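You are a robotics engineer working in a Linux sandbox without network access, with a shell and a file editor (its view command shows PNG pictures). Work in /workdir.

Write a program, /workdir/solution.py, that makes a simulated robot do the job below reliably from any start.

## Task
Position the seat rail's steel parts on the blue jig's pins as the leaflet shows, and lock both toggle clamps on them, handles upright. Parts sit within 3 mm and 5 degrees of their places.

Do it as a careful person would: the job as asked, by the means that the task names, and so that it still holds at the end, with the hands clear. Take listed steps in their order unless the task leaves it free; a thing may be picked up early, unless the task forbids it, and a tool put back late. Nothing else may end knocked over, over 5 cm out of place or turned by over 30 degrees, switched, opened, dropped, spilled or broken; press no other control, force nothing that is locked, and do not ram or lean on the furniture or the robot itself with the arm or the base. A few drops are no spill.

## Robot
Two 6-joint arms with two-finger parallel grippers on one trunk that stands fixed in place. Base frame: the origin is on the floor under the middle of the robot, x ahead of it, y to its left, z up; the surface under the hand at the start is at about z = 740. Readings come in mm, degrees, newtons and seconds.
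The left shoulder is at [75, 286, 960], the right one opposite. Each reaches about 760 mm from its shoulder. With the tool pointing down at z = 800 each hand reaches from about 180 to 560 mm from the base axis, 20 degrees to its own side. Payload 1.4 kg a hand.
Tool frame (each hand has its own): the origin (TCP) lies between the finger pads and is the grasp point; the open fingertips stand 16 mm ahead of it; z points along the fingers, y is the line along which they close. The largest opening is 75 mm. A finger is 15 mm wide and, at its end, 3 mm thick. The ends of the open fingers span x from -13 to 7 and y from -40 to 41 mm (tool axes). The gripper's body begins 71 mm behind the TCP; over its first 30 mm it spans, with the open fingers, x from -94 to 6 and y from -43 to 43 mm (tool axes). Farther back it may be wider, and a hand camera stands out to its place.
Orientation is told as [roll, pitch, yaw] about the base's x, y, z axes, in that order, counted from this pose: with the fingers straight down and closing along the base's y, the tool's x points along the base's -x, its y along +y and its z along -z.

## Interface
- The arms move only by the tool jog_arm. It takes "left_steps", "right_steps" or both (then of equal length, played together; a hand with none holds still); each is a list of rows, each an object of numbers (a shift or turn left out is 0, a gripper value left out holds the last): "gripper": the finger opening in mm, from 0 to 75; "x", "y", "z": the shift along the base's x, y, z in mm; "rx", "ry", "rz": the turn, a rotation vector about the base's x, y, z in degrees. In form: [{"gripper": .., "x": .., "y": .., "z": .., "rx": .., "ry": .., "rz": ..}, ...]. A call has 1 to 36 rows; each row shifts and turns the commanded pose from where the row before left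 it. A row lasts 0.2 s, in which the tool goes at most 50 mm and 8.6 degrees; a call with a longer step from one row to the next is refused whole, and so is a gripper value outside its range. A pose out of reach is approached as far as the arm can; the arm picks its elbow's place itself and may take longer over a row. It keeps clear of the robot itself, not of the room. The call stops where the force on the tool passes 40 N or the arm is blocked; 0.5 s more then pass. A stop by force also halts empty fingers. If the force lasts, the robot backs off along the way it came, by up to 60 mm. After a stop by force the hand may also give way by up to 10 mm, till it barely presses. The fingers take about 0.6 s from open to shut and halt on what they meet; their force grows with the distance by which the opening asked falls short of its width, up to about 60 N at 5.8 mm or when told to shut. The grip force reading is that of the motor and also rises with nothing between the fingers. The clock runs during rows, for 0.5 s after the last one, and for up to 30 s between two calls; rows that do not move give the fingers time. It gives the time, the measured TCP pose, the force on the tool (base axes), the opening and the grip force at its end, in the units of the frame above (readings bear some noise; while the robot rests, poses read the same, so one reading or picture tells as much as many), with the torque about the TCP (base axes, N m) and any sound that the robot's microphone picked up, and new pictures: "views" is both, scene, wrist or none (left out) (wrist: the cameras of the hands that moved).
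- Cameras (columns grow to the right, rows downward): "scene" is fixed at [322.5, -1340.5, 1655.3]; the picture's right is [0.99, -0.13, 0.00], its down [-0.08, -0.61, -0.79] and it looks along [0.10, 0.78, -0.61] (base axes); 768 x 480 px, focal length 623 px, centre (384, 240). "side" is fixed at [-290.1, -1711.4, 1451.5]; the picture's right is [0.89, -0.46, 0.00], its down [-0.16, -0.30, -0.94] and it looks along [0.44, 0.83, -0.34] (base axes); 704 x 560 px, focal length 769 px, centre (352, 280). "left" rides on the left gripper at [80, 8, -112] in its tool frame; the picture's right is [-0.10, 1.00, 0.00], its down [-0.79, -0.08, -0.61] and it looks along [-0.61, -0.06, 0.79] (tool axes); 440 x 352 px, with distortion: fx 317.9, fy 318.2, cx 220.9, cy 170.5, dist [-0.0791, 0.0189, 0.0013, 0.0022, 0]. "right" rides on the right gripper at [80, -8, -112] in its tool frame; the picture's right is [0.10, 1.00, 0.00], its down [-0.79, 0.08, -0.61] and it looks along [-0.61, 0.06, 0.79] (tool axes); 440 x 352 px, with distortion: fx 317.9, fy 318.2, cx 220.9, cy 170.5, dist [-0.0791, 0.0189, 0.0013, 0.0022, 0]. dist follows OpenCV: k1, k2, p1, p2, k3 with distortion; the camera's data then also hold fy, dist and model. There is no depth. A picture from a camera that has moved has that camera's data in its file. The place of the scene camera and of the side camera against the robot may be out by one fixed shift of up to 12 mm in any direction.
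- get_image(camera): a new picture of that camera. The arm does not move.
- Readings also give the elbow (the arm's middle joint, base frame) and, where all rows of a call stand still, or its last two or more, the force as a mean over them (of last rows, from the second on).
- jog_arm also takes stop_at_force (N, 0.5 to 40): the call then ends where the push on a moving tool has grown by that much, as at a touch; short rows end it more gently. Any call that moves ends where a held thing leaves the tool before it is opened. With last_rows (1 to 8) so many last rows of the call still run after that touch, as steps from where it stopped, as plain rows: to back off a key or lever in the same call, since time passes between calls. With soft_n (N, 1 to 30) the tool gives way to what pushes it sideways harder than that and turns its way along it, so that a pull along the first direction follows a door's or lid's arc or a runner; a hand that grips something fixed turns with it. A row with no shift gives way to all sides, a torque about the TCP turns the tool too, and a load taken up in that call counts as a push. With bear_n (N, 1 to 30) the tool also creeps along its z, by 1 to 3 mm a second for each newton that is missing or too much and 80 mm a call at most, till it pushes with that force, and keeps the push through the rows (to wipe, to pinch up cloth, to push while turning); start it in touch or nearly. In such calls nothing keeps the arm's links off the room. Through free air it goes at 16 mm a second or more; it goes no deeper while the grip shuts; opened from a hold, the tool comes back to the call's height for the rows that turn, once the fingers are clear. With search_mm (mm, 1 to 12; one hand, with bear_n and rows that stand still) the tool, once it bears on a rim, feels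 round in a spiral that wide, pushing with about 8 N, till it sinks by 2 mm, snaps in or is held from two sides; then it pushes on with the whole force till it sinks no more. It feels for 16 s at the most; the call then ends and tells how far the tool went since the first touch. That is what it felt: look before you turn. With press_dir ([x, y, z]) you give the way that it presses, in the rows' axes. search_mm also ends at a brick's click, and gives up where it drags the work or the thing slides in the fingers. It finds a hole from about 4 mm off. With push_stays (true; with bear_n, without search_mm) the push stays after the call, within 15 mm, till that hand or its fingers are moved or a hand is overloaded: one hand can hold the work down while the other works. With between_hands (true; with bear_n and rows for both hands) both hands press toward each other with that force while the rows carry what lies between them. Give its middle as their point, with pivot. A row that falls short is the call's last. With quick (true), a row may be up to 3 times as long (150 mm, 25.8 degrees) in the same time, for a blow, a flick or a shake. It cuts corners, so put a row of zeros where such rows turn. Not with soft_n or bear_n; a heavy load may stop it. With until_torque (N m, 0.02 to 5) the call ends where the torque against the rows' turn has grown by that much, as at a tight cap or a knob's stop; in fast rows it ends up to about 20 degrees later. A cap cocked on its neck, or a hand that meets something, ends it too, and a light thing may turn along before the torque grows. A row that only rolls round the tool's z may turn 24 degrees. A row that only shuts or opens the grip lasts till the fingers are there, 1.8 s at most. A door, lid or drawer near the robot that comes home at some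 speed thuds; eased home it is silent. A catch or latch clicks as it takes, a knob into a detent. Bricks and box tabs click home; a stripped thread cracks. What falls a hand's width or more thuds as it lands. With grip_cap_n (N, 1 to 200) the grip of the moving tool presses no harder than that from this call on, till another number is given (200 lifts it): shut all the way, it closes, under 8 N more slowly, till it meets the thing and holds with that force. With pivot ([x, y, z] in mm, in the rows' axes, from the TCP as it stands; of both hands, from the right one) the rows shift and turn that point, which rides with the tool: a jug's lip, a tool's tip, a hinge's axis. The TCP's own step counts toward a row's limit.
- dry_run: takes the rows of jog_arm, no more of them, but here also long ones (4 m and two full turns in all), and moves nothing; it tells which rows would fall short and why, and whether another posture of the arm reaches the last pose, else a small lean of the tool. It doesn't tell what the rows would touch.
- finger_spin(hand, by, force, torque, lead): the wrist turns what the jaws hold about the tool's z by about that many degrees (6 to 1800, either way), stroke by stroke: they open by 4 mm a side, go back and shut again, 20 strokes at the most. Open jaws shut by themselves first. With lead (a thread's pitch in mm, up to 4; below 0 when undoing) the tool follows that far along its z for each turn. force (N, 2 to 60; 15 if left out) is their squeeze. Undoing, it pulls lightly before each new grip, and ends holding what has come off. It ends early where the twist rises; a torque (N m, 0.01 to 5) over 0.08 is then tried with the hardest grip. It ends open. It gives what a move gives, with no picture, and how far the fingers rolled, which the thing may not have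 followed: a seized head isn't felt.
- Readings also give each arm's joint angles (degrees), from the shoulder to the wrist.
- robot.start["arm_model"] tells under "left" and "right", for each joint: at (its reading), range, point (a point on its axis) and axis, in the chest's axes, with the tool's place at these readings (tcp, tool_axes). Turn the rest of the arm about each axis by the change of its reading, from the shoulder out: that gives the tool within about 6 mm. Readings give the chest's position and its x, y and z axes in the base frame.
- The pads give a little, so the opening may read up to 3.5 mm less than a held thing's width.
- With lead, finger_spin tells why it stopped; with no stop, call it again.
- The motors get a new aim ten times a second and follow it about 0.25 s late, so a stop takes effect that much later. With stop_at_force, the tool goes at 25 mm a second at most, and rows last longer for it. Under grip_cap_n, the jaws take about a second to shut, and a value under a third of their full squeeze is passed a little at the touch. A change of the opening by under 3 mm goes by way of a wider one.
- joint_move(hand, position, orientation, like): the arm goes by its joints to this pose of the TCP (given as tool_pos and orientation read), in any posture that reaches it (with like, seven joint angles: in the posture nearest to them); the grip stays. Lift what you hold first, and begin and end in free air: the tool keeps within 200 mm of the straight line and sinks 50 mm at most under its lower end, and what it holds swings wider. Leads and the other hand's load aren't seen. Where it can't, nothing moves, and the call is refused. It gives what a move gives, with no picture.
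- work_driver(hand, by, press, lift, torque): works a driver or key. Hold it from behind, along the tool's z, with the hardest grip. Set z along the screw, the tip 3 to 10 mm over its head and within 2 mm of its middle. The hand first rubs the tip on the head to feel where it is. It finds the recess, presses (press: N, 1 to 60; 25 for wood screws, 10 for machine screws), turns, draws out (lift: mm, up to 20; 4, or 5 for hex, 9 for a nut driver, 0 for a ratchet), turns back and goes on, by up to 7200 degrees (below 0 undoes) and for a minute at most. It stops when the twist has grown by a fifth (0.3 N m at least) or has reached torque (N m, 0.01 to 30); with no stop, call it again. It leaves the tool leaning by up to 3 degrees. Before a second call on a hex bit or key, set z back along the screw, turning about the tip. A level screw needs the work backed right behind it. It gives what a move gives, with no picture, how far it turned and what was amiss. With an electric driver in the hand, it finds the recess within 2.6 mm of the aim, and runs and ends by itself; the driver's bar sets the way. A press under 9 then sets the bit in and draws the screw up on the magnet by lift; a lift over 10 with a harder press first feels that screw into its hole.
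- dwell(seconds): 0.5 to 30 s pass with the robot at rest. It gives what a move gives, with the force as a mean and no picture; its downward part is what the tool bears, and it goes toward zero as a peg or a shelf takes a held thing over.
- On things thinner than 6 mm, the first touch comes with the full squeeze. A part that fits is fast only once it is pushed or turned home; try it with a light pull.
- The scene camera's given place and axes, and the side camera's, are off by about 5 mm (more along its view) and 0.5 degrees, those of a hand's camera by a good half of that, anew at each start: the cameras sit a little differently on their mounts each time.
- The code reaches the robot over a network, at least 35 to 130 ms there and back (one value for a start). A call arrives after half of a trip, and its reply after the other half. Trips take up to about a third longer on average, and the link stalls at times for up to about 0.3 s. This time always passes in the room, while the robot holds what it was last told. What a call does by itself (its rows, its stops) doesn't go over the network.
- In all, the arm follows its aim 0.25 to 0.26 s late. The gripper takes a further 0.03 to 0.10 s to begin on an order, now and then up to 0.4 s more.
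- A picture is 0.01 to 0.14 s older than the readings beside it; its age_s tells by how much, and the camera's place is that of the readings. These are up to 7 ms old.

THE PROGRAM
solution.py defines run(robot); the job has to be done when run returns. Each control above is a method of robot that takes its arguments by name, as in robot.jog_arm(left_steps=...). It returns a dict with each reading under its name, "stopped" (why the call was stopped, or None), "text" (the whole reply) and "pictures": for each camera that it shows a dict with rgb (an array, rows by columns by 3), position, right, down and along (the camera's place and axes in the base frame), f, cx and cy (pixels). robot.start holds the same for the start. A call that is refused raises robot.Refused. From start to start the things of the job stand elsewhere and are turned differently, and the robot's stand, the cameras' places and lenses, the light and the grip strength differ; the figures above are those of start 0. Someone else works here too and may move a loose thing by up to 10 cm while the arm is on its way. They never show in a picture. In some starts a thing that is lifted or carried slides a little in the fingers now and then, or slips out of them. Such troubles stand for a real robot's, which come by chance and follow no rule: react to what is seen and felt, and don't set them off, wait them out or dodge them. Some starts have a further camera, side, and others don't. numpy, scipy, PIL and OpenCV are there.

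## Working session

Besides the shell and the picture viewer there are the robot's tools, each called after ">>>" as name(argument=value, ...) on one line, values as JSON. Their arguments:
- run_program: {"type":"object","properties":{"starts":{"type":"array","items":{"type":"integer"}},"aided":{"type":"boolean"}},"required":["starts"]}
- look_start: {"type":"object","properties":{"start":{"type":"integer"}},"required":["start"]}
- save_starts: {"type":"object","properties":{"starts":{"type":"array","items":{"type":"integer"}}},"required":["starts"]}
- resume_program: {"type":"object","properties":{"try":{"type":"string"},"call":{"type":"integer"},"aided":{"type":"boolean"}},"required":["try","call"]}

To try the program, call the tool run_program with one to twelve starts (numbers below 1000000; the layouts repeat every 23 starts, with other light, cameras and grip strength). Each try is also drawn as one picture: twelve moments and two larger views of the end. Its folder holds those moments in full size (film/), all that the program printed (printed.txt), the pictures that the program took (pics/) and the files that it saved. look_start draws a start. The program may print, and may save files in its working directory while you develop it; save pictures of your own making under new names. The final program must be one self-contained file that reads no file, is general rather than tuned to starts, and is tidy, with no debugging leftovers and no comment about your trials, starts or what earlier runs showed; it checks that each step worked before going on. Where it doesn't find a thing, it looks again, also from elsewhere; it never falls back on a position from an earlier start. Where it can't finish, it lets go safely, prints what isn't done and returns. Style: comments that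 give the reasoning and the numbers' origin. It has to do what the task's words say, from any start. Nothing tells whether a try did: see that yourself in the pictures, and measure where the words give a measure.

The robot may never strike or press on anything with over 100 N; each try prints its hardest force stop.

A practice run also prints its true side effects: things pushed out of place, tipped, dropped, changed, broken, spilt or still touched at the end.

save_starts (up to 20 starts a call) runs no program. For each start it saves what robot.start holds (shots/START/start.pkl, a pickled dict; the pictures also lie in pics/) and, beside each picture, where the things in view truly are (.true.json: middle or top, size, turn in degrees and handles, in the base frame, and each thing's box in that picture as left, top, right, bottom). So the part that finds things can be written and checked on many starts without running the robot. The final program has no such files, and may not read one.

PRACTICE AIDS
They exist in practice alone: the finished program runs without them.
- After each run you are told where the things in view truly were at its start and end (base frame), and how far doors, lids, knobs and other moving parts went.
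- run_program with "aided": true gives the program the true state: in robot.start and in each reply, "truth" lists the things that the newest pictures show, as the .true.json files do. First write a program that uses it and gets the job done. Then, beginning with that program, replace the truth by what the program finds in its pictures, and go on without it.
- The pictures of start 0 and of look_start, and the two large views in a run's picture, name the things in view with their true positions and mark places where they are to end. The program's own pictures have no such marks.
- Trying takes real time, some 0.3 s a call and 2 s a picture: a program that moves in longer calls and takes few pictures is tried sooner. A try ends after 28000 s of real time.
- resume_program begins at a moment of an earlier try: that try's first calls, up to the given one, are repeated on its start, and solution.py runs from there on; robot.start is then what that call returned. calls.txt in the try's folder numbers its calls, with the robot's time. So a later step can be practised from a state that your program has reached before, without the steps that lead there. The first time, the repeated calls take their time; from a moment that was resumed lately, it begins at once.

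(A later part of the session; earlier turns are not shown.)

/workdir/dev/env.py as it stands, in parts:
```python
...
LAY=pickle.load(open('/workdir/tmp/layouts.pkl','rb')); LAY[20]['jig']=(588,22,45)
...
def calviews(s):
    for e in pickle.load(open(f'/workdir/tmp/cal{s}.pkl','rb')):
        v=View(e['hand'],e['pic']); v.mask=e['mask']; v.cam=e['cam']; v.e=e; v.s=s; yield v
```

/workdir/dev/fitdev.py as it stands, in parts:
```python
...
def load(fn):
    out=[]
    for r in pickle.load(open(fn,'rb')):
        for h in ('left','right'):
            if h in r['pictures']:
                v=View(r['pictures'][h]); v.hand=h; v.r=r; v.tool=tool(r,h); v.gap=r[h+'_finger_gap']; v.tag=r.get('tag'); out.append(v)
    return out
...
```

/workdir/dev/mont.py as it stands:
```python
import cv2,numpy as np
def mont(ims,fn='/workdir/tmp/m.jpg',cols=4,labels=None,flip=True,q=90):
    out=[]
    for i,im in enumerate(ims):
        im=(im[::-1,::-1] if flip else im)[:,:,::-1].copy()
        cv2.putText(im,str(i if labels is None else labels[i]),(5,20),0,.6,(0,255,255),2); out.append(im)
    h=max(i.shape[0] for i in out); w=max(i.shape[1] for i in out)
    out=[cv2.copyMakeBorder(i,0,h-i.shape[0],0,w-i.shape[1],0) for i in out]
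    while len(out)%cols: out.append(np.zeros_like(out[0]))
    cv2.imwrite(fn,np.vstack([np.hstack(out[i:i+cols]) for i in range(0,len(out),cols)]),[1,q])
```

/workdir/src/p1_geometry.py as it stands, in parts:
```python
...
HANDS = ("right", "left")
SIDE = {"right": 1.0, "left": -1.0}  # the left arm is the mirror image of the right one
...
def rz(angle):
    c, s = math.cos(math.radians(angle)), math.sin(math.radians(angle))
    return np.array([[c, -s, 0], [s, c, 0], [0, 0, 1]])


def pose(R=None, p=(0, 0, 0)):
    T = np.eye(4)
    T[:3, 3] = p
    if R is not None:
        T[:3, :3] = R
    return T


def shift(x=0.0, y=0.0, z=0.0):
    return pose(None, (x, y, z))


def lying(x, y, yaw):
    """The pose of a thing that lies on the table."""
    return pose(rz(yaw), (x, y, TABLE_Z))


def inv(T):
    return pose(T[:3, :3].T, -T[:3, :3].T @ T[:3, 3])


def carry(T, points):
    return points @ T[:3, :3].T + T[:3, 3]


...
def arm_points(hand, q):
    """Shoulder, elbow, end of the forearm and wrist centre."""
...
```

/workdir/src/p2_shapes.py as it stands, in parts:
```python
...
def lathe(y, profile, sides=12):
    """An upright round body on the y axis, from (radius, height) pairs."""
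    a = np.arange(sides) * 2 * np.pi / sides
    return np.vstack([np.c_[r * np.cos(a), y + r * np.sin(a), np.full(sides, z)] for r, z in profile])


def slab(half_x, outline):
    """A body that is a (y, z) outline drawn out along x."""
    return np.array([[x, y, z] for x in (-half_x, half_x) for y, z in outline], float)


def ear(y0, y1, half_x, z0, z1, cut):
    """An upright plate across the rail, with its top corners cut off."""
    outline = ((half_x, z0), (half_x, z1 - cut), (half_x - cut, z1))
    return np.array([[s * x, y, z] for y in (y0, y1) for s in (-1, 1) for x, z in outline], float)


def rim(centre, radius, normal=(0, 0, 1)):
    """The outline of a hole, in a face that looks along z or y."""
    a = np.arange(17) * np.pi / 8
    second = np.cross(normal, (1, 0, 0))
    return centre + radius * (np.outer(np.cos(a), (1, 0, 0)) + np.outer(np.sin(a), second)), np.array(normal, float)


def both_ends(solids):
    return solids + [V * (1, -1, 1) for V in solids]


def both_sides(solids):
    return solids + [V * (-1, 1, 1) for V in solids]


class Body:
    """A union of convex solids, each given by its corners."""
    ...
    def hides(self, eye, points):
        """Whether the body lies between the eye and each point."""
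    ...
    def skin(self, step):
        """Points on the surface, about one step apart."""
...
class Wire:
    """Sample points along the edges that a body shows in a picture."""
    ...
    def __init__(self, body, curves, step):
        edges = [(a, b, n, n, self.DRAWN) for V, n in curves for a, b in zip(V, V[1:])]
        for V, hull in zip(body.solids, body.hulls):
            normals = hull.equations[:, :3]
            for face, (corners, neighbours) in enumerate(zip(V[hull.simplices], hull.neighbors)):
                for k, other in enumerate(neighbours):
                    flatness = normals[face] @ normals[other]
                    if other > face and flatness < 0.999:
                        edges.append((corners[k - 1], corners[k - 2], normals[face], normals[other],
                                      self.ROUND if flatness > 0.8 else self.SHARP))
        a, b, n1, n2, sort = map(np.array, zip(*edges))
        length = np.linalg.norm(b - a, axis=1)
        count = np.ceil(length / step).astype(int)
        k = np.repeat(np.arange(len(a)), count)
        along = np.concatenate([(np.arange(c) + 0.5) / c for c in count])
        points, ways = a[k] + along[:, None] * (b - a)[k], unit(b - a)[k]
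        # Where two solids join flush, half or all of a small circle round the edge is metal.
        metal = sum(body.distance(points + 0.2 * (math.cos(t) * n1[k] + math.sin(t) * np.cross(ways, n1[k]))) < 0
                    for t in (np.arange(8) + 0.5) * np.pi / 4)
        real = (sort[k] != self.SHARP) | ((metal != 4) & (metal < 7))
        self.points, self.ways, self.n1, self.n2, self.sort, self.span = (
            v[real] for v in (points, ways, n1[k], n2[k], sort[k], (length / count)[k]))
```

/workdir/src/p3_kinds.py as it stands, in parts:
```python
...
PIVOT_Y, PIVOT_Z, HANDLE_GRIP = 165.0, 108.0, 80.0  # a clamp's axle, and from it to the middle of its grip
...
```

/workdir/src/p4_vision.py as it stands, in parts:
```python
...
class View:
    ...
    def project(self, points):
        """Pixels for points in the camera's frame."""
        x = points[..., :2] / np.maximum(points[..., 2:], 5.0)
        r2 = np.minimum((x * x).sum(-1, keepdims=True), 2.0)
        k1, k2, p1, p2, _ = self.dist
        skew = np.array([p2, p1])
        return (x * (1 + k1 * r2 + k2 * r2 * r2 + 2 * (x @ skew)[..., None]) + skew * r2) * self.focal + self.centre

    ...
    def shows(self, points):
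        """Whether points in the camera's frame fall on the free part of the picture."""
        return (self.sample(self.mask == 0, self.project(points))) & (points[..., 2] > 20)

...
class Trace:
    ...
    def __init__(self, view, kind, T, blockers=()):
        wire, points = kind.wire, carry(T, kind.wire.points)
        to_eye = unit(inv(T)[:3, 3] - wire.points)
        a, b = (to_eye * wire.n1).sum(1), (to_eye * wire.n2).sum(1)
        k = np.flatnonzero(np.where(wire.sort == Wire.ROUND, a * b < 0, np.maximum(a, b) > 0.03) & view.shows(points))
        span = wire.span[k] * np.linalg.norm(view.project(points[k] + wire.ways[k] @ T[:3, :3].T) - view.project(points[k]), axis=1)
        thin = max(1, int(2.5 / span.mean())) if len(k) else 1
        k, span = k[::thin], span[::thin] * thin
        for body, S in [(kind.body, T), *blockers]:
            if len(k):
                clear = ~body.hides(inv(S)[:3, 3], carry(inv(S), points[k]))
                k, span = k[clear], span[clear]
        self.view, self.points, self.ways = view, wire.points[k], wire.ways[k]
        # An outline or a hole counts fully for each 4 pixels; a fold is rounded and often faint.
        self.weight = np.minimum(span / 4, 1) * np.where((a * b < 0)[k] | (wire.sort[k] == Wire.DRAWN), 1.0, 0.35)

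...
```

View /workdir/tmp/m_channel.jpg

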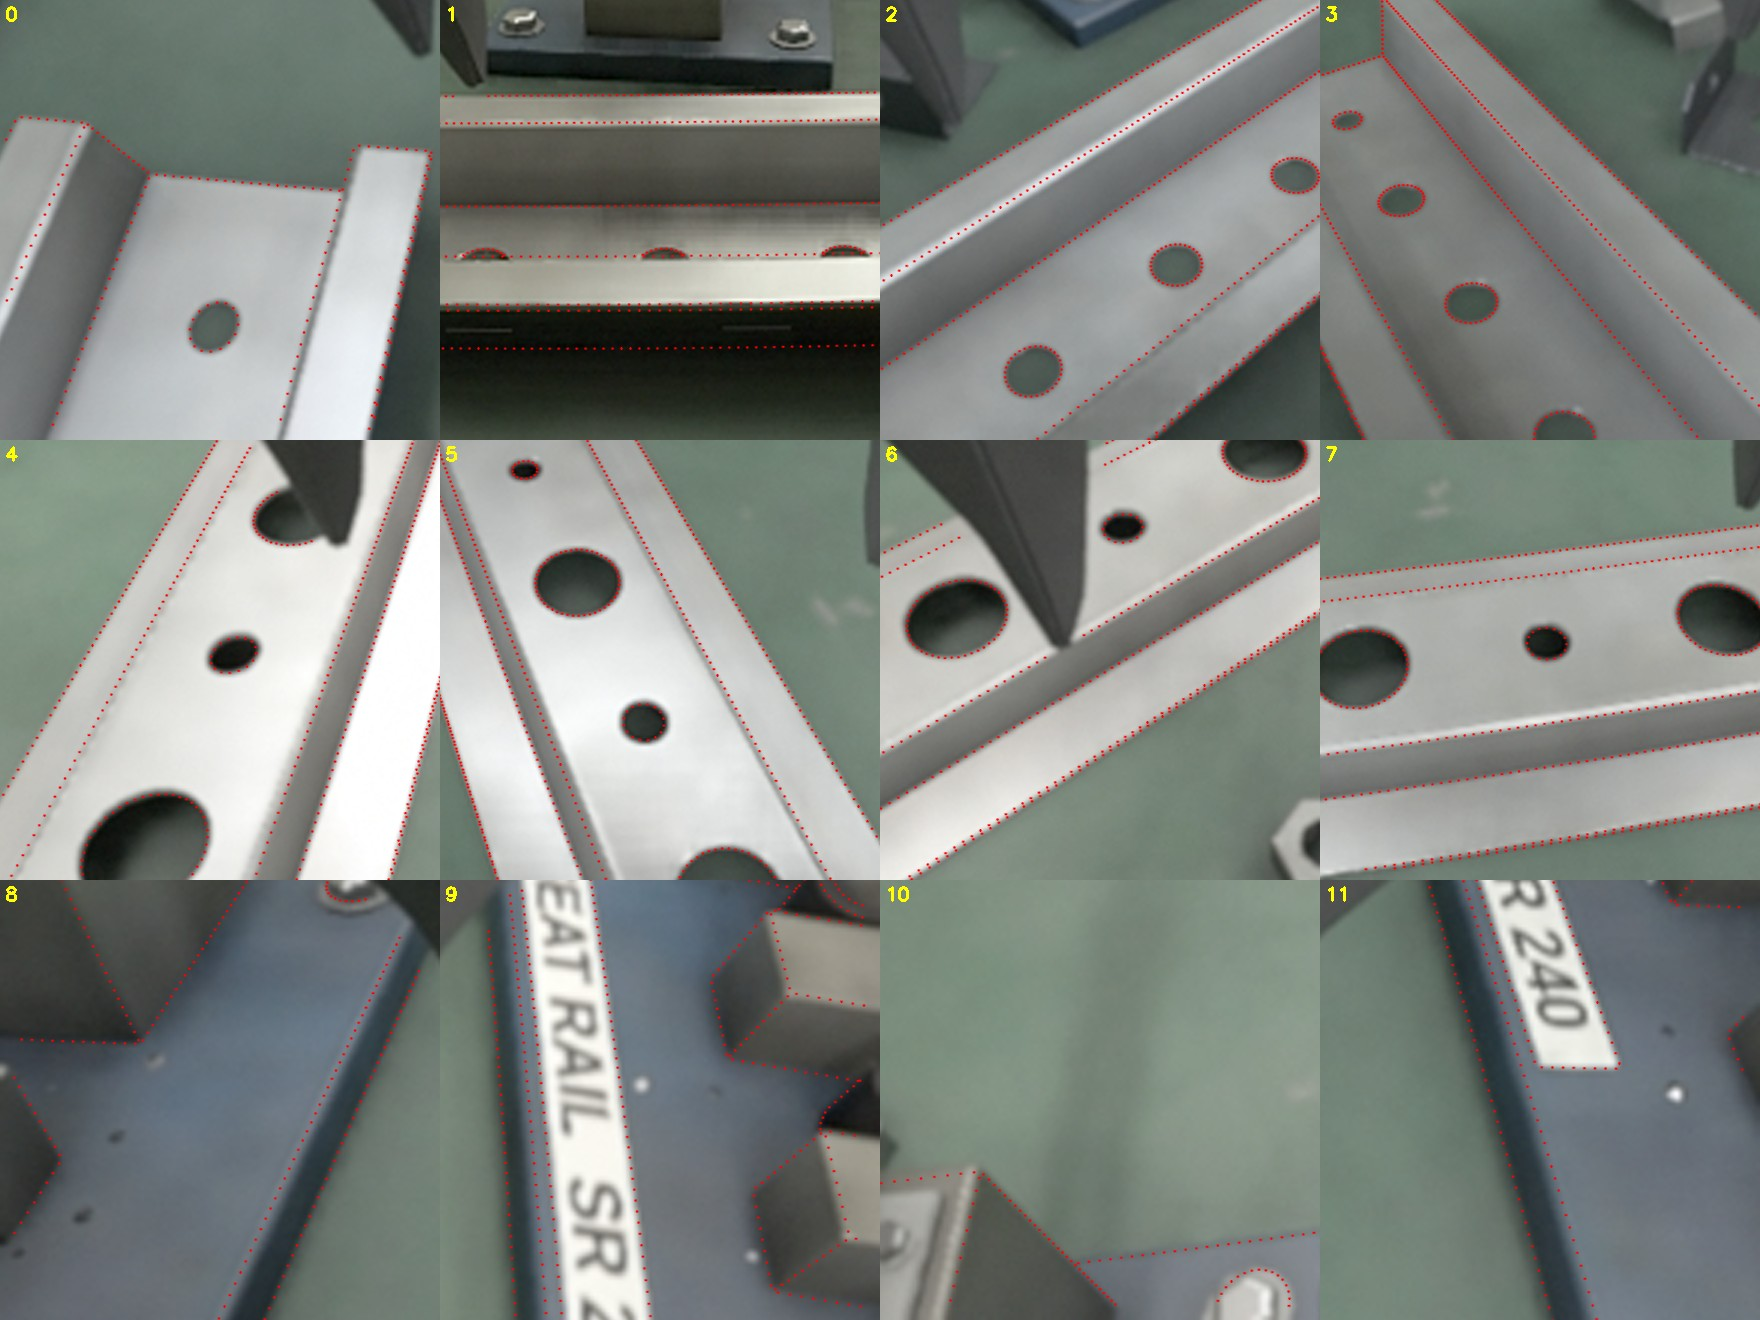

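View /workdir/tmp/m_seat.jpg

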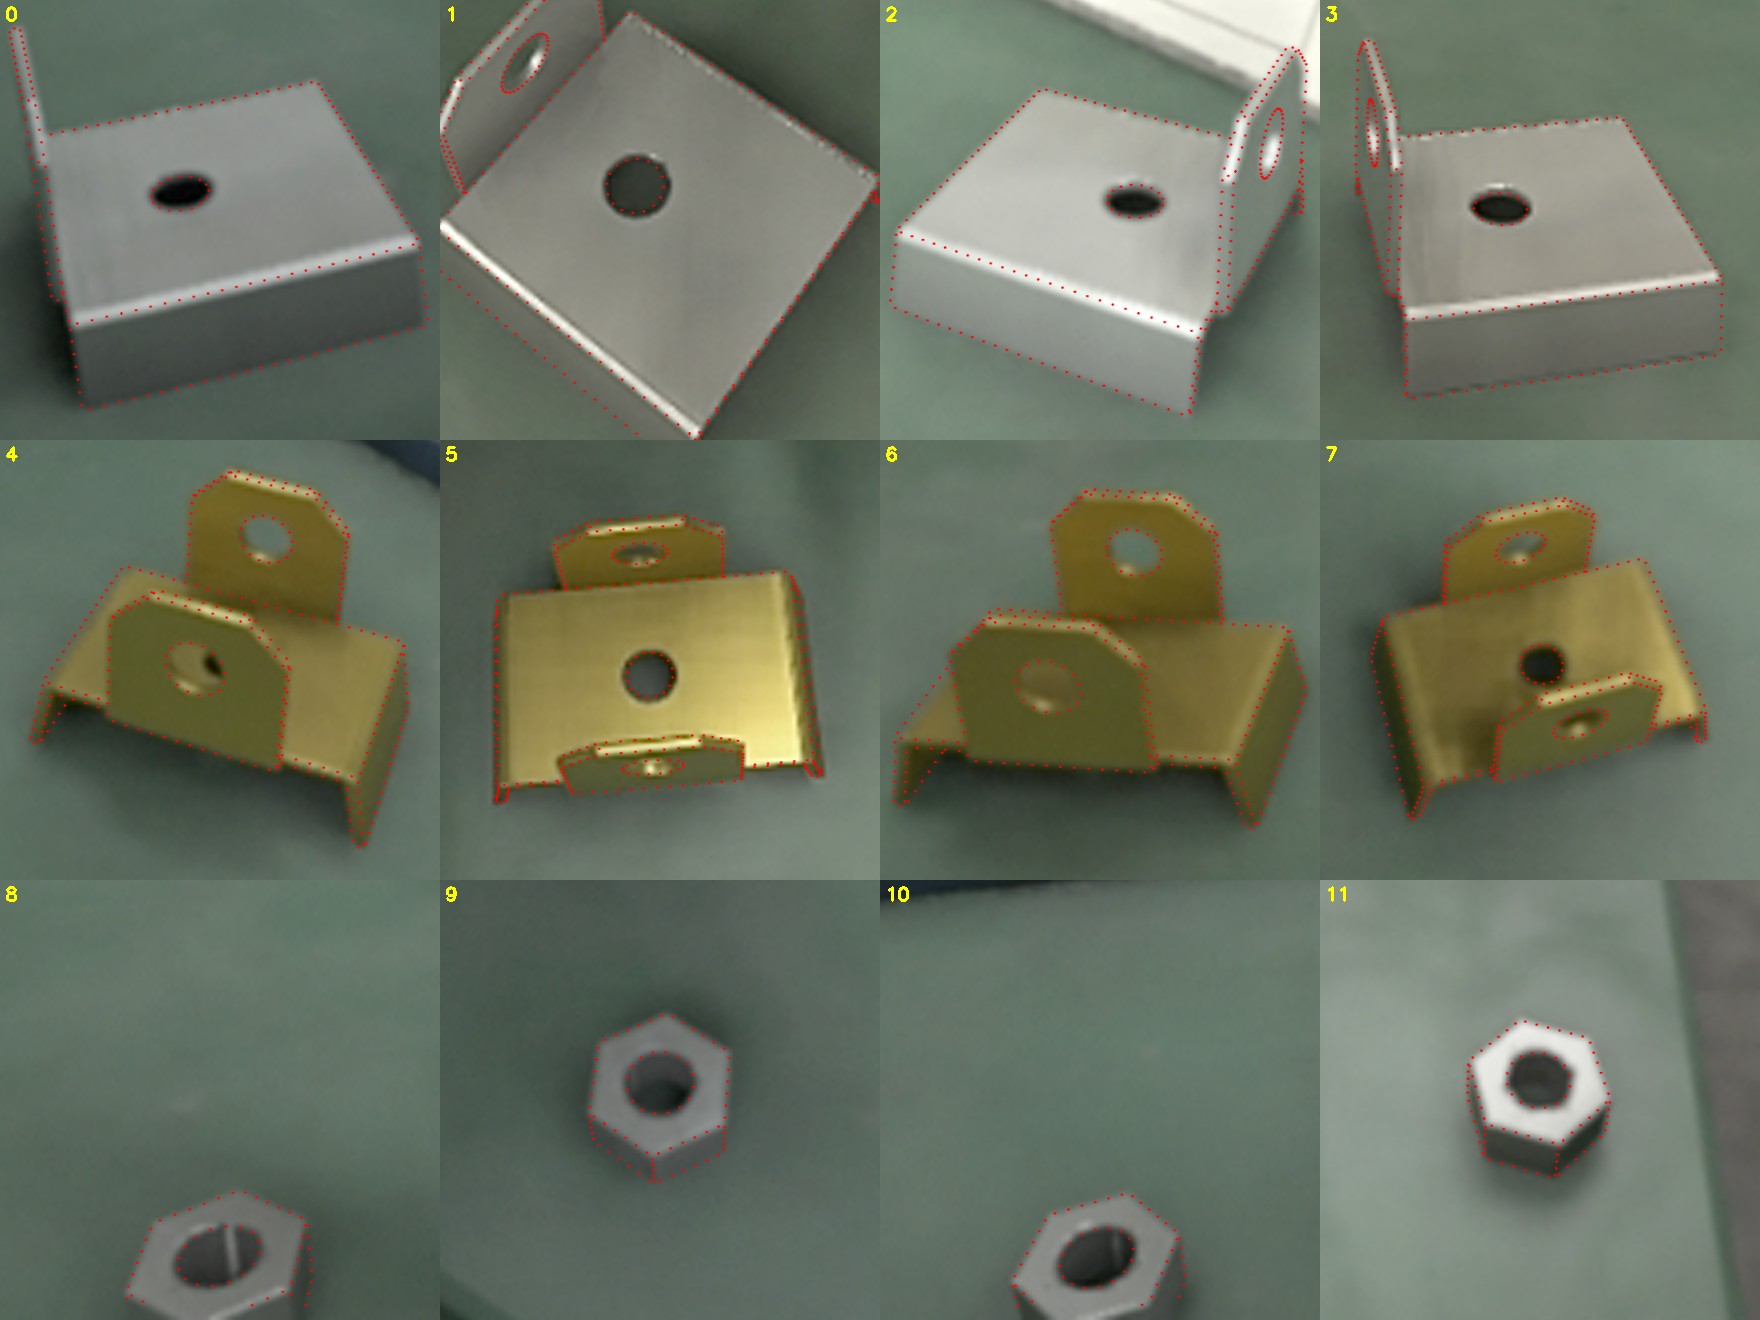

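```bash
cd /workdir && cat > tmp/d.py <<'EOF'
exec(open('/workdir/dev/env.py').read())
c=[]
for s in (0,5,12,13,9,22):
    for v in calviews(s):
        if v.e['jig'] is None: continue
        T=v.e['jig']
        for y in (-90,-45,0,45,90):
            P=carry(T,np.array([[0,y,30.],[0,y,90],[0,y,60]]))
            if v.shows(P).all():
                uv=v.project(P); c.append((np.linalg.norm(uv[0]-uv[1]),v.rgb,uv[2],y,P[2,2]))
c.sort(key=lambda x:-x[0]); ims=[]
for L,rgb,uv,y,d in c[:36:3]:
    im=cv2.getRectSubPix((255*(rgb/255.)**.6).astype(np.uint8),(110,110),tuple(map(float,uv))); ims.append(cv2.resize(im,None,fx=4,fy=4,interpolation=cv2.INTER_CUBIC)); print(round(L),y,round(d))
mont(ims,'/workdir/tmp/m.jpg')
EOF
OMP_NUM_THREADS=1 python3 tmp/d.py
```

```text
76 -90 237
67 45 263
65 0 270
64 -90 273
63 0 278
62 90 283
61 0 303
60 -45 298
60 90 272
60 90 247
59 -90 260
58 -90 269
```

View /workdir/tmp/m.jpg

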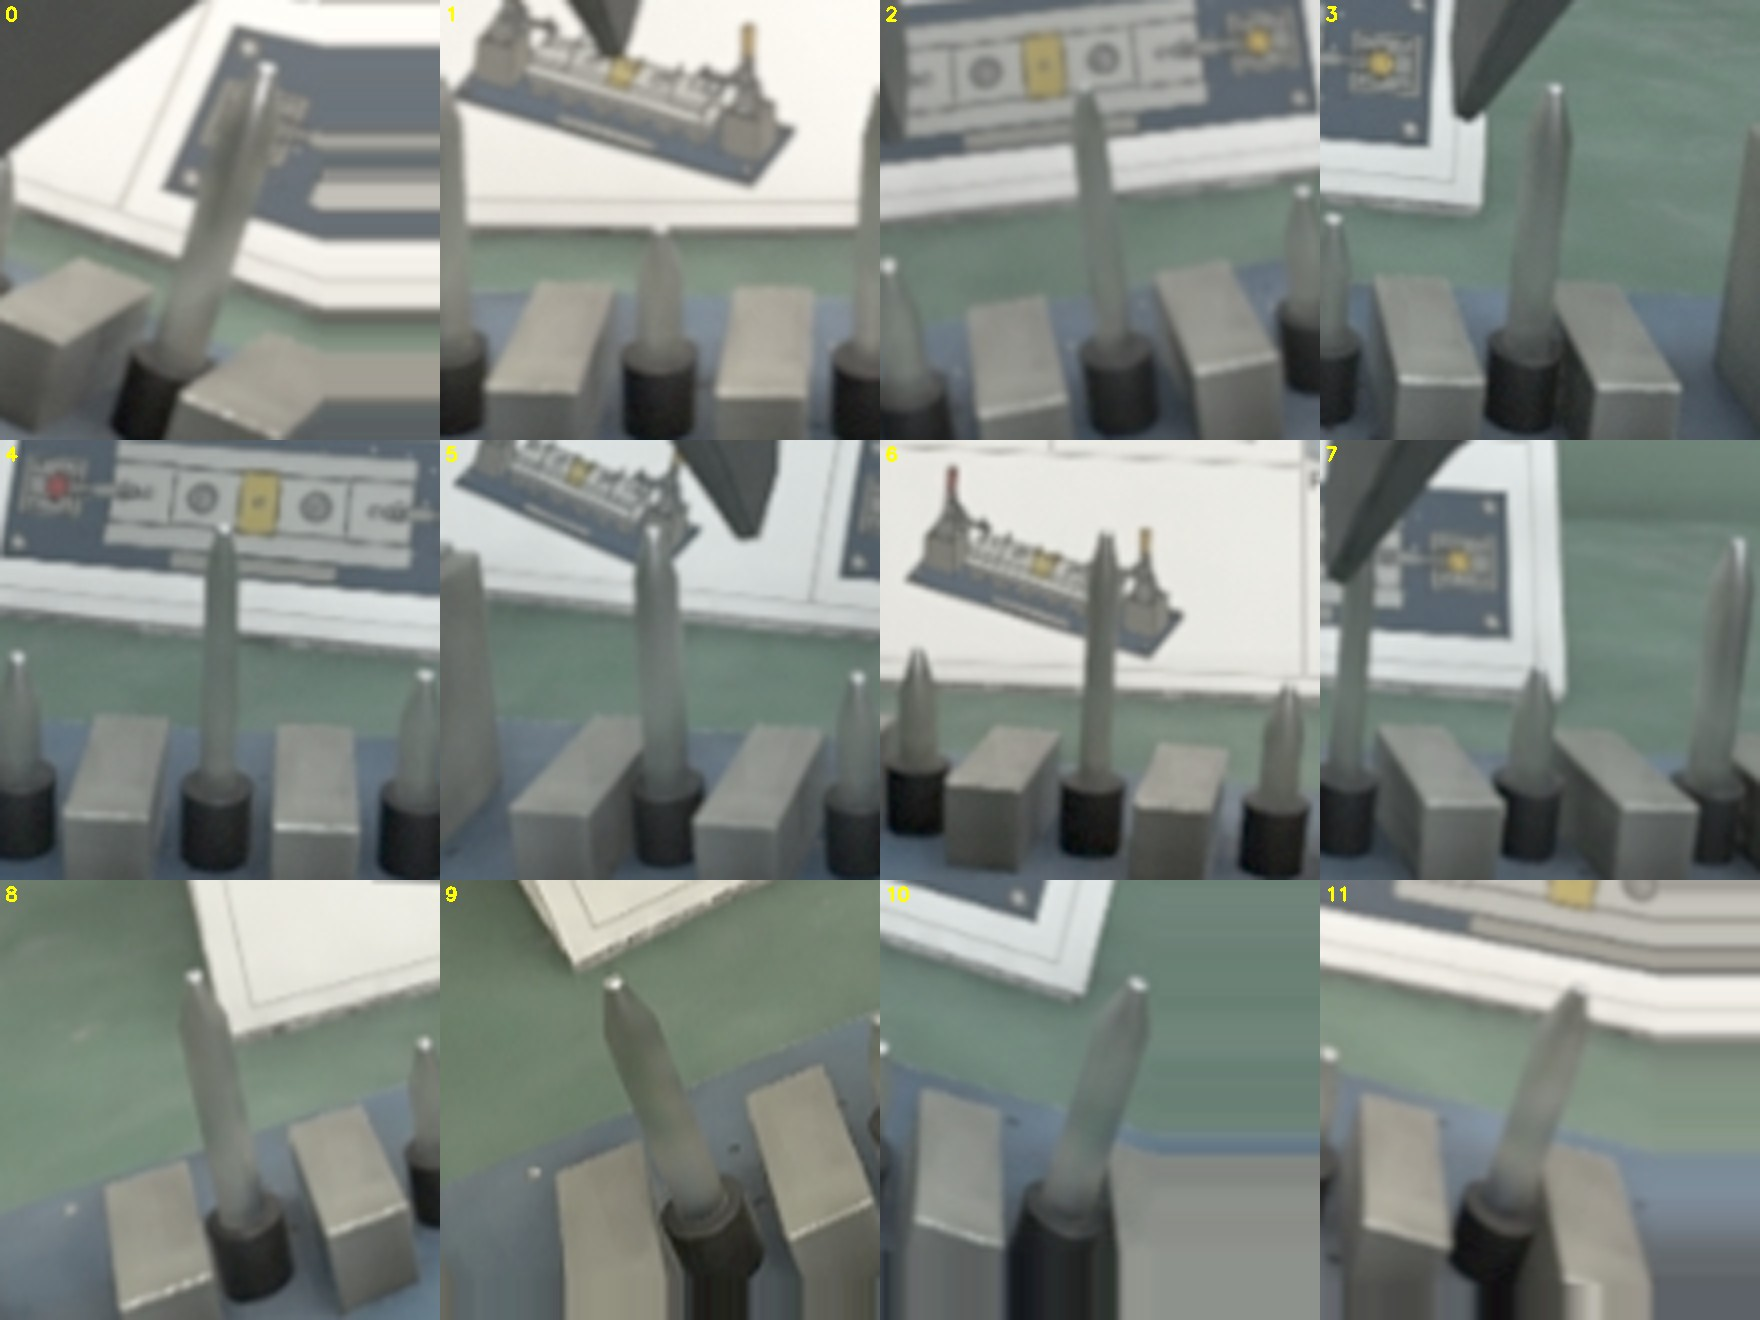

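```bash
cd /workdir && cat > tmp/d.py <<'EOF'
exec(open('/workdir/dev/env.py').read())
c=[]
for s in (0,5,12,13,9,22):
    for v in calviews(s):
        T=inv(v.cam)@lying(*LAY[s]['jig'])
        for e in (0,180):
            A=T@pose(rz(e))@shift(0,PIVOT_Y,PIVOT_Z)
            P=carry(A,np.array([[0,0,0.],[0,100,0],[0,50,0],[0,0,60],[0,40,15]]))
            if v.shows(P).all(): c.append((P[2,2],v,A,v.project(P)[4]))
c.sort(key=lambda x:x[0]); ims=[]
for d,v,A,uv in c[:24:2]:
    k=3; x0,y0=uv-75
    im=cv2.resize(cv2.getRectSubPix((255*(v.rgb/255.)**.6).astype(np.uint8),(150,150),tuple(map(float,uv))),None,fx=k,fy=k,interpolation=cv2.INTER_CUBIC)
    for p in ([0,0,0],[0,55,2.5],[0,80,2.5],[0,103,2.5]):
        u=(v.project(carry(A,np.array([p],float)))[0]-uv+74.5+.5)*k; cv2.circle(im,tuple(np.rint(u).astype(int)),2,(0,255,255),-1)
    ims.append(im); print(round(d),inv(A)[:3,3])
mont(ims,'/workdir/tmp/m.jpg')
EOF
OMP_NUM_THREADS=1 python3 tmp/d.py
```

```text
282 [-265.5    39.22  191.  ]
297 [-191.11  -73.32  283.18]
317 [-235.94   54.61  282.87]
320 [272.11 216.97 138.9 ]
323 [-321.67   63.02  182.51]
332 [-242.98  214.25  208.19]
340 [-320.3    41.23  216.89]
348 [195.67  76.7  287.43]
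362 [260.81 -32.66 272.29]
370 [258.75 190.94 272.1 ]
370 [267.12 -12.54 297.59]
385 [-242.52  277.02  280.87]
```

View /workdir/tmp/m.jpg

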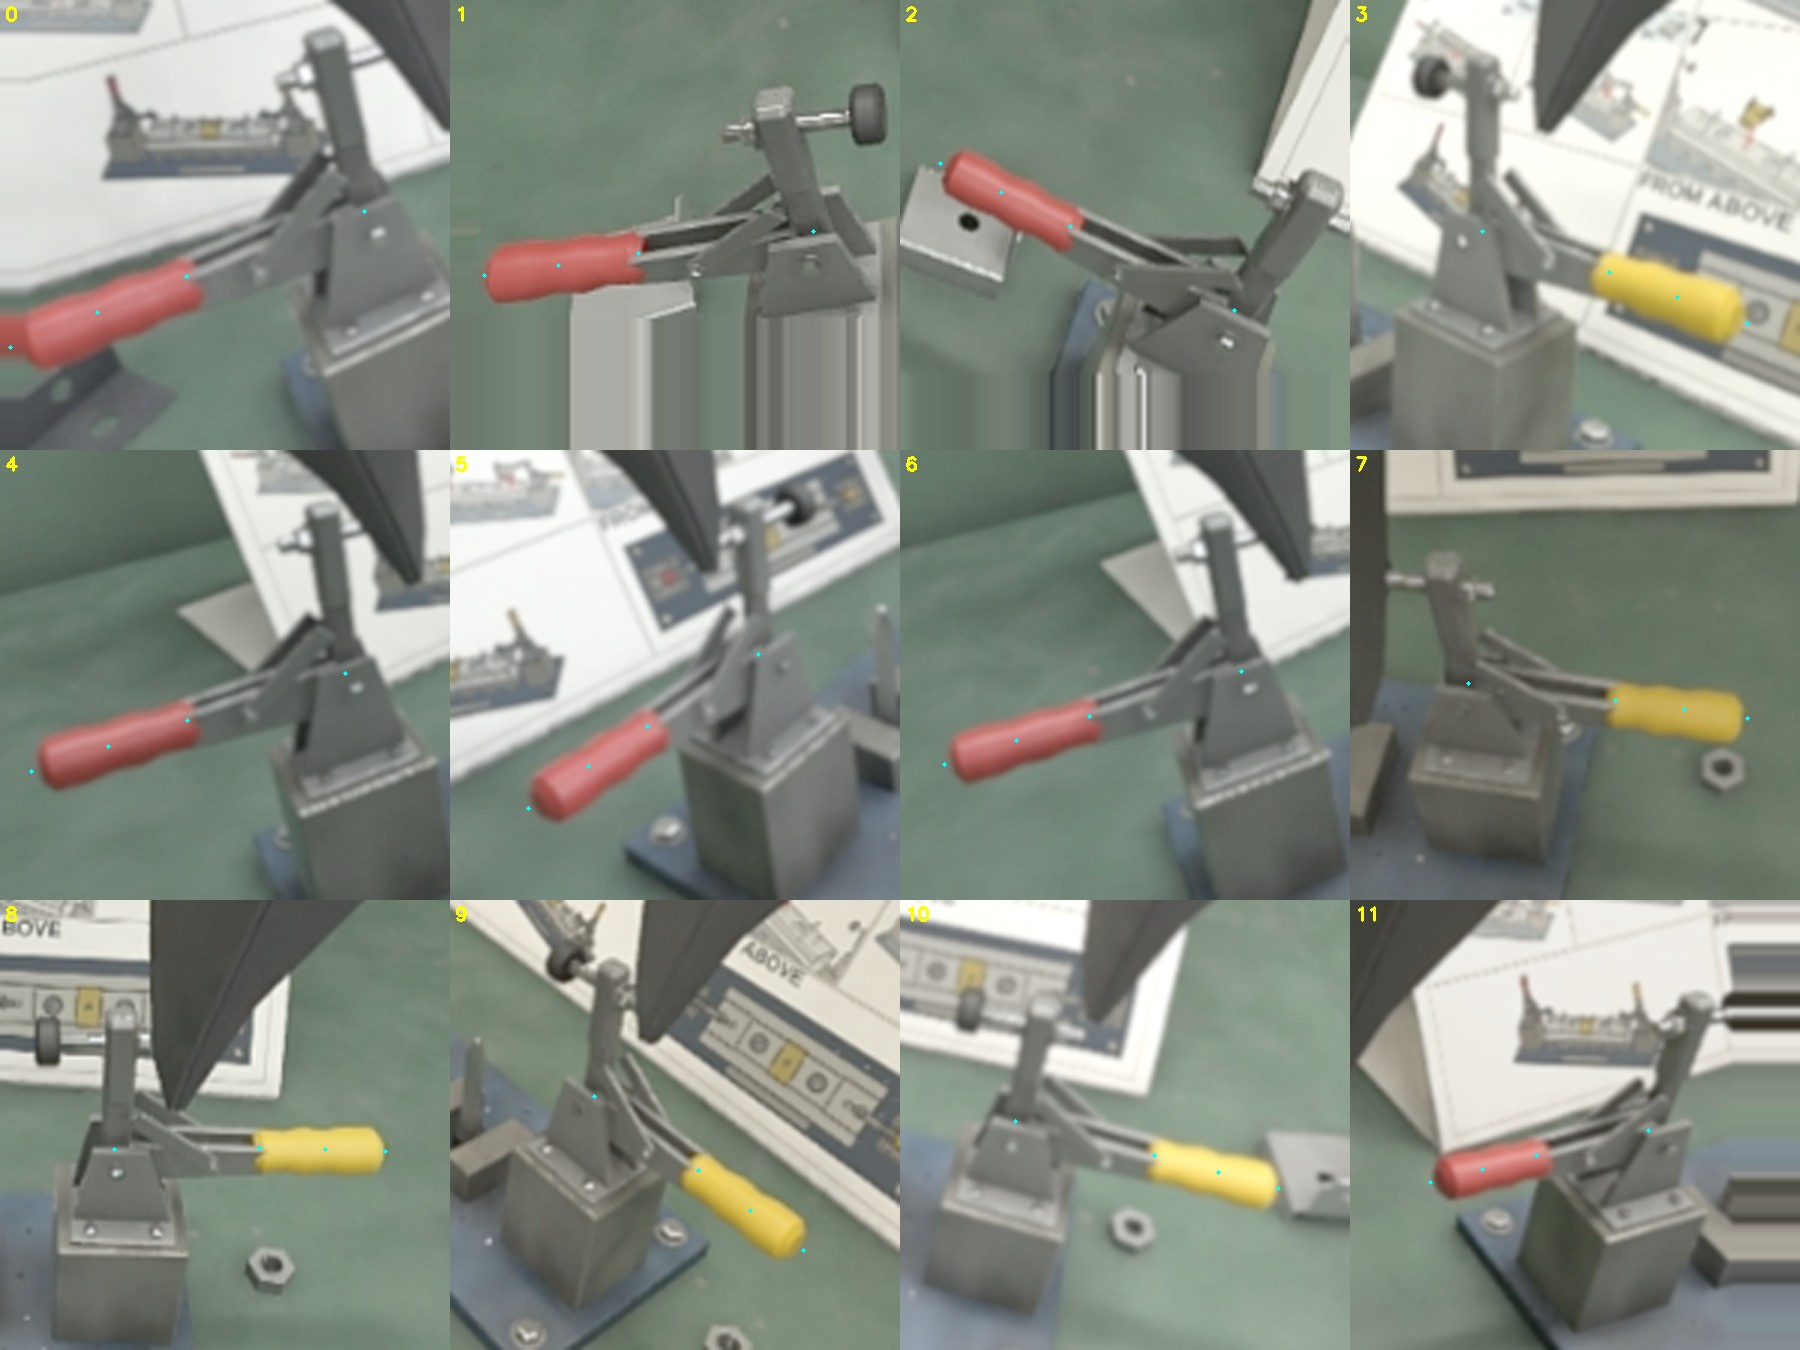

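```bash
cd /workdir && python3 - <<'EOF'
s=open('src/p2_shapes.py').read()
s=s.replace('''def rim(centre''','''def hat(y0, y1, web, foot, brim=None):
    """A sheet folded along y: a level web, two sloping walls and, with a brim, two flanges.

    web and foot are (outer half width, height of the underside) at the two ends of a wall.
    """
    (x0, z0), (x1, z1) = web, foot
    ends = ((x0, z0 + SHEET), (x1, z1)) if z1 > z0 else ((x0, z0), (x1, z1 + (SHEET if brim else 0)))
    wall = np.array([[x - d, y, z] for x, z in ends for d in (0, SHEET) for y in (y0, y1)])
    flange = [box(x1 - SHEET, brim, y0, y1, z1, z1 + SHEET)] if brim else []
    return [box(-x0, x0, y0, y1, z0, z0 + SHEET)] + both_sides([wall] + flange)


def rim(centre''')
s=s.replace('''shapes

def box''','''shapes

SHEET = 1.6  # thickness of the steel


def box''')
s=s.replace('''        self.points, self.ways, self.n1, self.n2, self.sort, self.span = (
            v[real] for v in (points, ways, n1[k], n2[k], sort[k], (length / count)[k]))
''','''        self.points, self.ways, self.n1, self.n2, self.sort, self.span = (
            v[real] for v in (points, ways, n1[k], n2[k], sort[k], (length / count)[k]))
        # A hole's outline is seen halfway through the sheet; whether it shows is tested on the face.
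        self.probes = self.points + self.n1 * (self.sort == self.DRAWN)[:, None] * SHEET / 2
''')
open('src/p2_shapes.py','w').write(s)
EOF
cat > src/p3_kinds.py <<'EOF'
class Kind:
    """What is known of one sort of thing, in its own frame: y along the rail, z up from the table.

    colour: which colour map marks it. symmetry: the turn that leaves it looking the same.
    holes: the lower mouths of the holes that have to meet the pins.
    pinches: where the fingertips can hold it, as (spot, turn of the closing axis from y, width).
    """

    def __init__(self, name, solids, curves=(), colour="steel", symmetry=360, holes=(), pinches=(), step=2.0):
        self.name, self.colour, self.pinches = name, colour, pinches
        self.turns = [pose(rz(angle)) for angle in range(0, 360, symmetry)]
        self.holes = np.array(holes, float)
        self.body = Body(solids)
        self.wire = Wire(self.body, curves, step)
        self.skin = self.body.skin(3 * step)


def through(x, y, z, radius):
    """A hole in an upright sheet whose middle is at y."""
    return [rim((x, y, z), radius, (0, s, 0)) for s in (-1, 1)]


# All sizes below were measured by fitting these wire models to close pictures.
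BLOCK_TOP, LONG_TIP, SHORT_TIP = 34.0, 90.0, 58.0
CHANNEL_DEPTH, PANEL_DEPTH, SKIRT = 24.2, 13.8, 11.2  # from underside to underside

JIG = Kind(
    "jig",
    [box(-61, 61, -204, 204, 0, 12.1)]
    + both_ends([box(-22.7, 22.7, y - 9, y + 9, 12.1, BLOCK_TOP) for y in (22, 67, 108)]
                + [box(-23.4, 23.4, 143.5, 193, 12.1, 73.5)])
    + [lathe(y, [(8.05, 12.1), (8.05, 29.2)]) for y in (-90, -45, 0, 45, 90)]
    + [lathe(y, [(r, 29.2), (r, 78), (1.5, LONG_TIP)]) for y, r in ((-90, 5), (0, 4), (90, 5))]
    + [lathe(y, [(5, 29.2), (5, 47.5), (1.5, SHORT_TIP)]) for y in (-45, 45)],
    [(np.array([[x, y, 12.3] for x, y in ((-58.4, -65.4), (-58.4, 65.4), (-44, 65.4), (-44, -65.4), (-58.4, -65.4))]),
      np.array([0, 0, 1.0]))]  # the label
    + [rim((x, y, 13.2), 6.8) for x in (-47.7, 47.7) for y in (-191.2, 191.2)],  # the bolts
    colour="blue", step=4.0)

CHANNEL = Kind(
    "channel", hat(-120, 120, (26.45, 0), (28.9, CHANNEL_DEPTH), 42.1),
    [rim((0, y, SHEET / 2), r) for y, r in ((-90, 4.9), (-45, 6.75), (0, 6.75), (45, 6.75), (90, 4.9))],
    symmetry=180, holes=[(0, -90, 0), (0, 90, 0)], step=3.0,
    # Too wide for the jaws: they spread against the inner walls instead (a width below 0).
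    pinches=[((0, y, 9), 90, -43) for y in (0, 22)])

PANEL = Kind(
    "panel", hat(-120, 120, (21.8, PANEL_DEPTH), (24.55, 0), 42),
    [rim((0, y, PANEL_DEPTH + SHEET / 2), r) for y, r in ((-90, 4.4), (-45, 11.3), (0, 4.9), (45, 11.3), (90, 4.4))],
    symmetry=180, holes=[(0, y, PANEL_DEPTH) for y in (-90, 90)], step=3.0,
    pinches=[((0, 0, 4.5), 90, 47)])

BULKHEAD = Kind(
    "bulkhead",
    [box(-24.3, 24.3, -15.9, 18.8, 0, SHEET), ear(18.8, 20.4, 24.3, 0, 22.4, 5.9)],
    [rim((0, 0, SHEET / 2), 5.4)] + through(0, 19.6, 12.8, 4.9),
    colour="dark", holes=[(0, 0, 0)], pinches=[((x, 19.6, 8), 0, SHEET) for x in (-4, 0, 4)])

NUT = Kind(
    "nut", [lathe(0, [(10.9, 0), (10.9, 9.6)], sides=6)], [rim((0, 0, 9.6), 4.85)],
    symmetry=60, holes=[(0, 0, 0)], pinches=[((0, 0, 2.5), 0, 19)], step=1.5)

SEAT = Kind(
    "seat bracket", hat(-20, 29.5, (23.6, SKIRT), (26.1, 0)) + [ear(-21.6, -20, 16.7, 10.6, 39.2, 5.9)],
    [rim((0, 0, SKIRT + SHEET / 2), 4.6)] + through(0, -20.8, 29, 5.2),
    holes=[(0, 0, SKIRT)], pinches=[((0, -20.8, 19), 0, SHEET)])

BELT = Kind(
    "belt bracket", hat(-14.9, 14.9, (23.5, SKIRT), (25.8, 0)) + both_ends([ear(14.9, 16.5, 12.5, 10.6, 34.8, 5.8)]),
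    [rim((0, 0, SKIRT + SHEET / 2), 3.7)] + through(0, -15.7, 24.8, 4.4) + through(0, 15.7, 24.8, 4.4),
    colour="yellow", symmetry=180, holes=[(0, 0, SKIRT)], pinches=[((0, 0, 15), 0, 33)])

# An A3 board that leans back from its foot line.
LEAFLET = Kind("leaflet", [np.array([[x + d, y, z] for x, z in ((0, 0), (134, 265)) for d in (0, 3) for y in (-210, 210)], float)],
               colour="white", step=10.0)

# The leaflet's order, and each part's places as (pin, height, turn, the pin's tip): bulkheads
# with their walls outward, seat brackets with their lugs toward the middle.
PANEL_Z = BLOCK_TOP + CHANNEL_DEPTH + SHEET
BRACKET_Z = PANEL_Z + PANEL_DEPTH + SHEET - SKIRT
STEPS = [
    (CHANNEL, [(0, BLOCK_TOP, 0, LONG_TIP)]),
    (BULKHEAD, [(45, BLOCK_TOP + SHEET, 0, SHORT_TIP), (-45, BLOCK_TOP + SHEET, 180, SHORT_TIP)]),
    (NUT, [(45, BLOCK_TOP + 2 * SHEET, 0, SHORT_TIP), (-45, BLOCK_TOP + 2 * SHEET, 0, SHORT_TIP)]),
    (PANEL, [(0, PANEL_Z, 0, LONG_TIP)]),
    (SEAT, [(90, BRACKET_Z, 0, LONG_TIP), (-90, BRACKET_Z, 180, LONG_TIP)]),
    (BELT, [(0, BRACKET_Z, 0, LONG_TIP)]),
]

# A toggle clamp's moving parts when locked, about its axle: grip, lever, arm and rubber pad.
CLAMP = Kind("clamp", [lathe(0, [(8.3, 54), (8.6, 96), (6, 101)]), box(-6, 6, -6, 6, 0, 54), box(-6, 6, -67, 0, -5, 5),
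                       lathe(-56, [(9, -31), (9, -20)])], step=2.5)
CLAMP_FOOT = Body([slab(12, [(-17, -35), (26, -35), (-9, 9), (15, 9)])])
CLAMP_AXLES = [pose(rz(turn)) @ shift(0, 165, 108) for turn in (0, 180)]
CLAMP_OPEN = 88.0  # from upright, outward

# The robot's own shelf under its shoulders.
SHELF = Body([box(-80, 160, -455, 455, 825, 895)])

# The gripper in the tool frame. A finger is a wedge: (z, back, front, thickness) from the tip up.
FINGER_LEVELS = [(16.2, -7.7, 6.7, 2.4), (-10, -32, 6, 7.5), (-48, -68, 5, 25), (-60, -76, 4.6, 26.5)]
FINGER = [np.array([[x, y, z] for z, back, front, thick in pair for x in (back, front) for y in (0, thick)])
          for pair in zip(FINGER_LEVELS, FINGER_LEVELS[1:])]
FINGERTIP, HALF_TIP = np.array([-0.5, 0.0, 16.2]), 7.2
PALM = Body([box(-94, 6, -43, 43, -101, -60)])


def balls(points, radius):
    return np.c_[points, np.broadcast_to(radius, len(points))]


# For the clearance tests the hand is a cloud of balls (x, y, z, radius). The farther from the
# fingertips, the less exact is the model, and the more room the balls add to it.
FINGER_BALLS = np.vstack([balls(Body([V]).skin(step), room) for V, step, room in zip(FINGER, (5, 9, 20), (0, 1.5, 4))])
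BODY_BALLS = np.vstack([balls(PALM.skin(22), 6), [[-44, 0, -130, 46], [-44, 0, -166, 52]],  # palm and motors
                        [[88, 0, -124, 38], [50, 0, -125, 19], [15, 0, -125, 19]]])  # the camera on its stalk


def camera_mount(hand):
    """The hand camera in the tool frame, from the robot's data sheet."""
    s = SIDE[hand]
    U, _, Vt = np.linalg.svd(np.c_[[0.1 * s, 1, 0], [-0.79, 0.08 * s, -0.61], [-0.61, 0.06 * s, 0.79]])
    return pose(U @ Vt, (80, -8 * s, -112))


MOUNT = {hand: camera_mount(hand) for hand in HANDS}


def finger_pair(points, gap):
    """Points or balls of one finger, for both at this opening."""
    across = np.arange(points.shape[1]) == 1
    out = points + across * gap / 2
    return [out, np.where(across, -out, out)]


def hand_balls(gap):
    return np.vstack(finger_pair(FINGER_BALLS, gap) + [BODY_BALLS])


def link_balls(hand, q):
    """The arm's column, upper arm and forearm, as six balls each."""
    shoulder, elbow, end, _ = arm_points(hand, q)
    column = (60, -300 * SIDE[hand], 895)
    return np.vstack([balls(np.linspace(a, b, 6), r) for a, b, r in ((column, shoulder, 48), (shoulder, elbow, 40), (elbow, end, 42))])


EOF
python3 - <<'EOF'
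s=open('/workdir/src/p4_vision.py').read()
s=s.replace("clear = ~body.hides(inv(S)[:3, 3], carry(inv(S), points[k]))","clear = ~body.hides(inv(S)[:3, 3], carry(inv(S) @ T, wire.probes[k]))")
open('/workdir/src/p4_vision.py','w').write(s)
EOF
cat > tmp/d.py <<'EOF'
t0=__import__('time').time()
exec(open('/workdir/dev/env.py').read()); print(time.time()-t0)
print(len(hand_balls(75)),[(k.name,len(k.skin),len(k.wire.points),len(k.body.planes)) for k in (JIG,CHANNEL,PANEL,BULKHEAD,NUT,SEAT,BELT,LEAFLET,CLAMP)])
ims=[]
for s in range(0,24,2):
    st=pickle.load(open(f'/workdir/shots/{s}/start.pkl','rb')); ims.append(st['pictures']['scene']['rgb']); print(s,np.round(st['pictures']['scene']['position']),st['pictures']['scene']['f'],'side' in st['pictures'])
mont([cv2.resize(i,None,fx=.8,fy=.8,interpolation=cv2.INTER_AREA) for i in ims],cols=3)
EOF
OMP_NUM_THREADS=1 python3 tmp/d.py; cat dev/mont.py
```

```text
1.570206642150879
487 [('jig', 1147, 3090, 254), ('channel', 459, 1220, 30), ('panel', 459, 1232, 30), ('bulkhead', 97, 336, 14), ('nut', 54, 170, 8), ('seat bracket', 190, 558, 26), ('belt bracket', 147, 560, 34), ('leaflet', 225, 292, 6), ('clamp', 211, 666, 52)]
0 [  322. -1340.  1655.] 623.3 True
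2 [ -68. -961. 1534.] 609.4 True
4 [  91. -708. 1605.] 520.1 True
6 [ 194. -817. 1526.] 518.4 True
8 [  33.  794. 2050.] 636.3 True
10 [  512. -1002.  1538.] 462.5 True
12 [  660. -1015.  1713.] 659.4 True
14 [ 278. -954. 1523.] 496.0 True
16 [ 569. -674. 1582.] 539.7 True
18 [ 257.  626. 1643.] 659.4 True
20 [ 624. -873. 1486.] 598.0 True
22 [ 682. -657. 1982.] 616.1 True
import cv2,numpy as np
def mont(ims,fn='/workdir/tmp/m.jpg',cols=4,labels=None,flip=True,q=90):
    out=[]
    for i,im in enumerate(ims):
        im=(im[::-1,::-1] if flip else im)[:,:,::-1].copy()
        cv2.putText(im,str(i if labels is None else labels[i]),(5,20),0,.6,(0,255,255),2); out.append(im)
    h=max(i.shape[0] for i in out); w=max(i.shape[1] for i in out)
    out=[cv2.copyMakeBorder(i,0,h-i.shape[0],0,w-i.shape[1],0) for i in out]
    while len(out)%cols: out.append(np.zeros_like(out[0]))
    cv2.imwrite(fn,np.vstack([np.hstack(out[i:i+cols]) for i in range(0,len(out),cols)]),[1,q])
```

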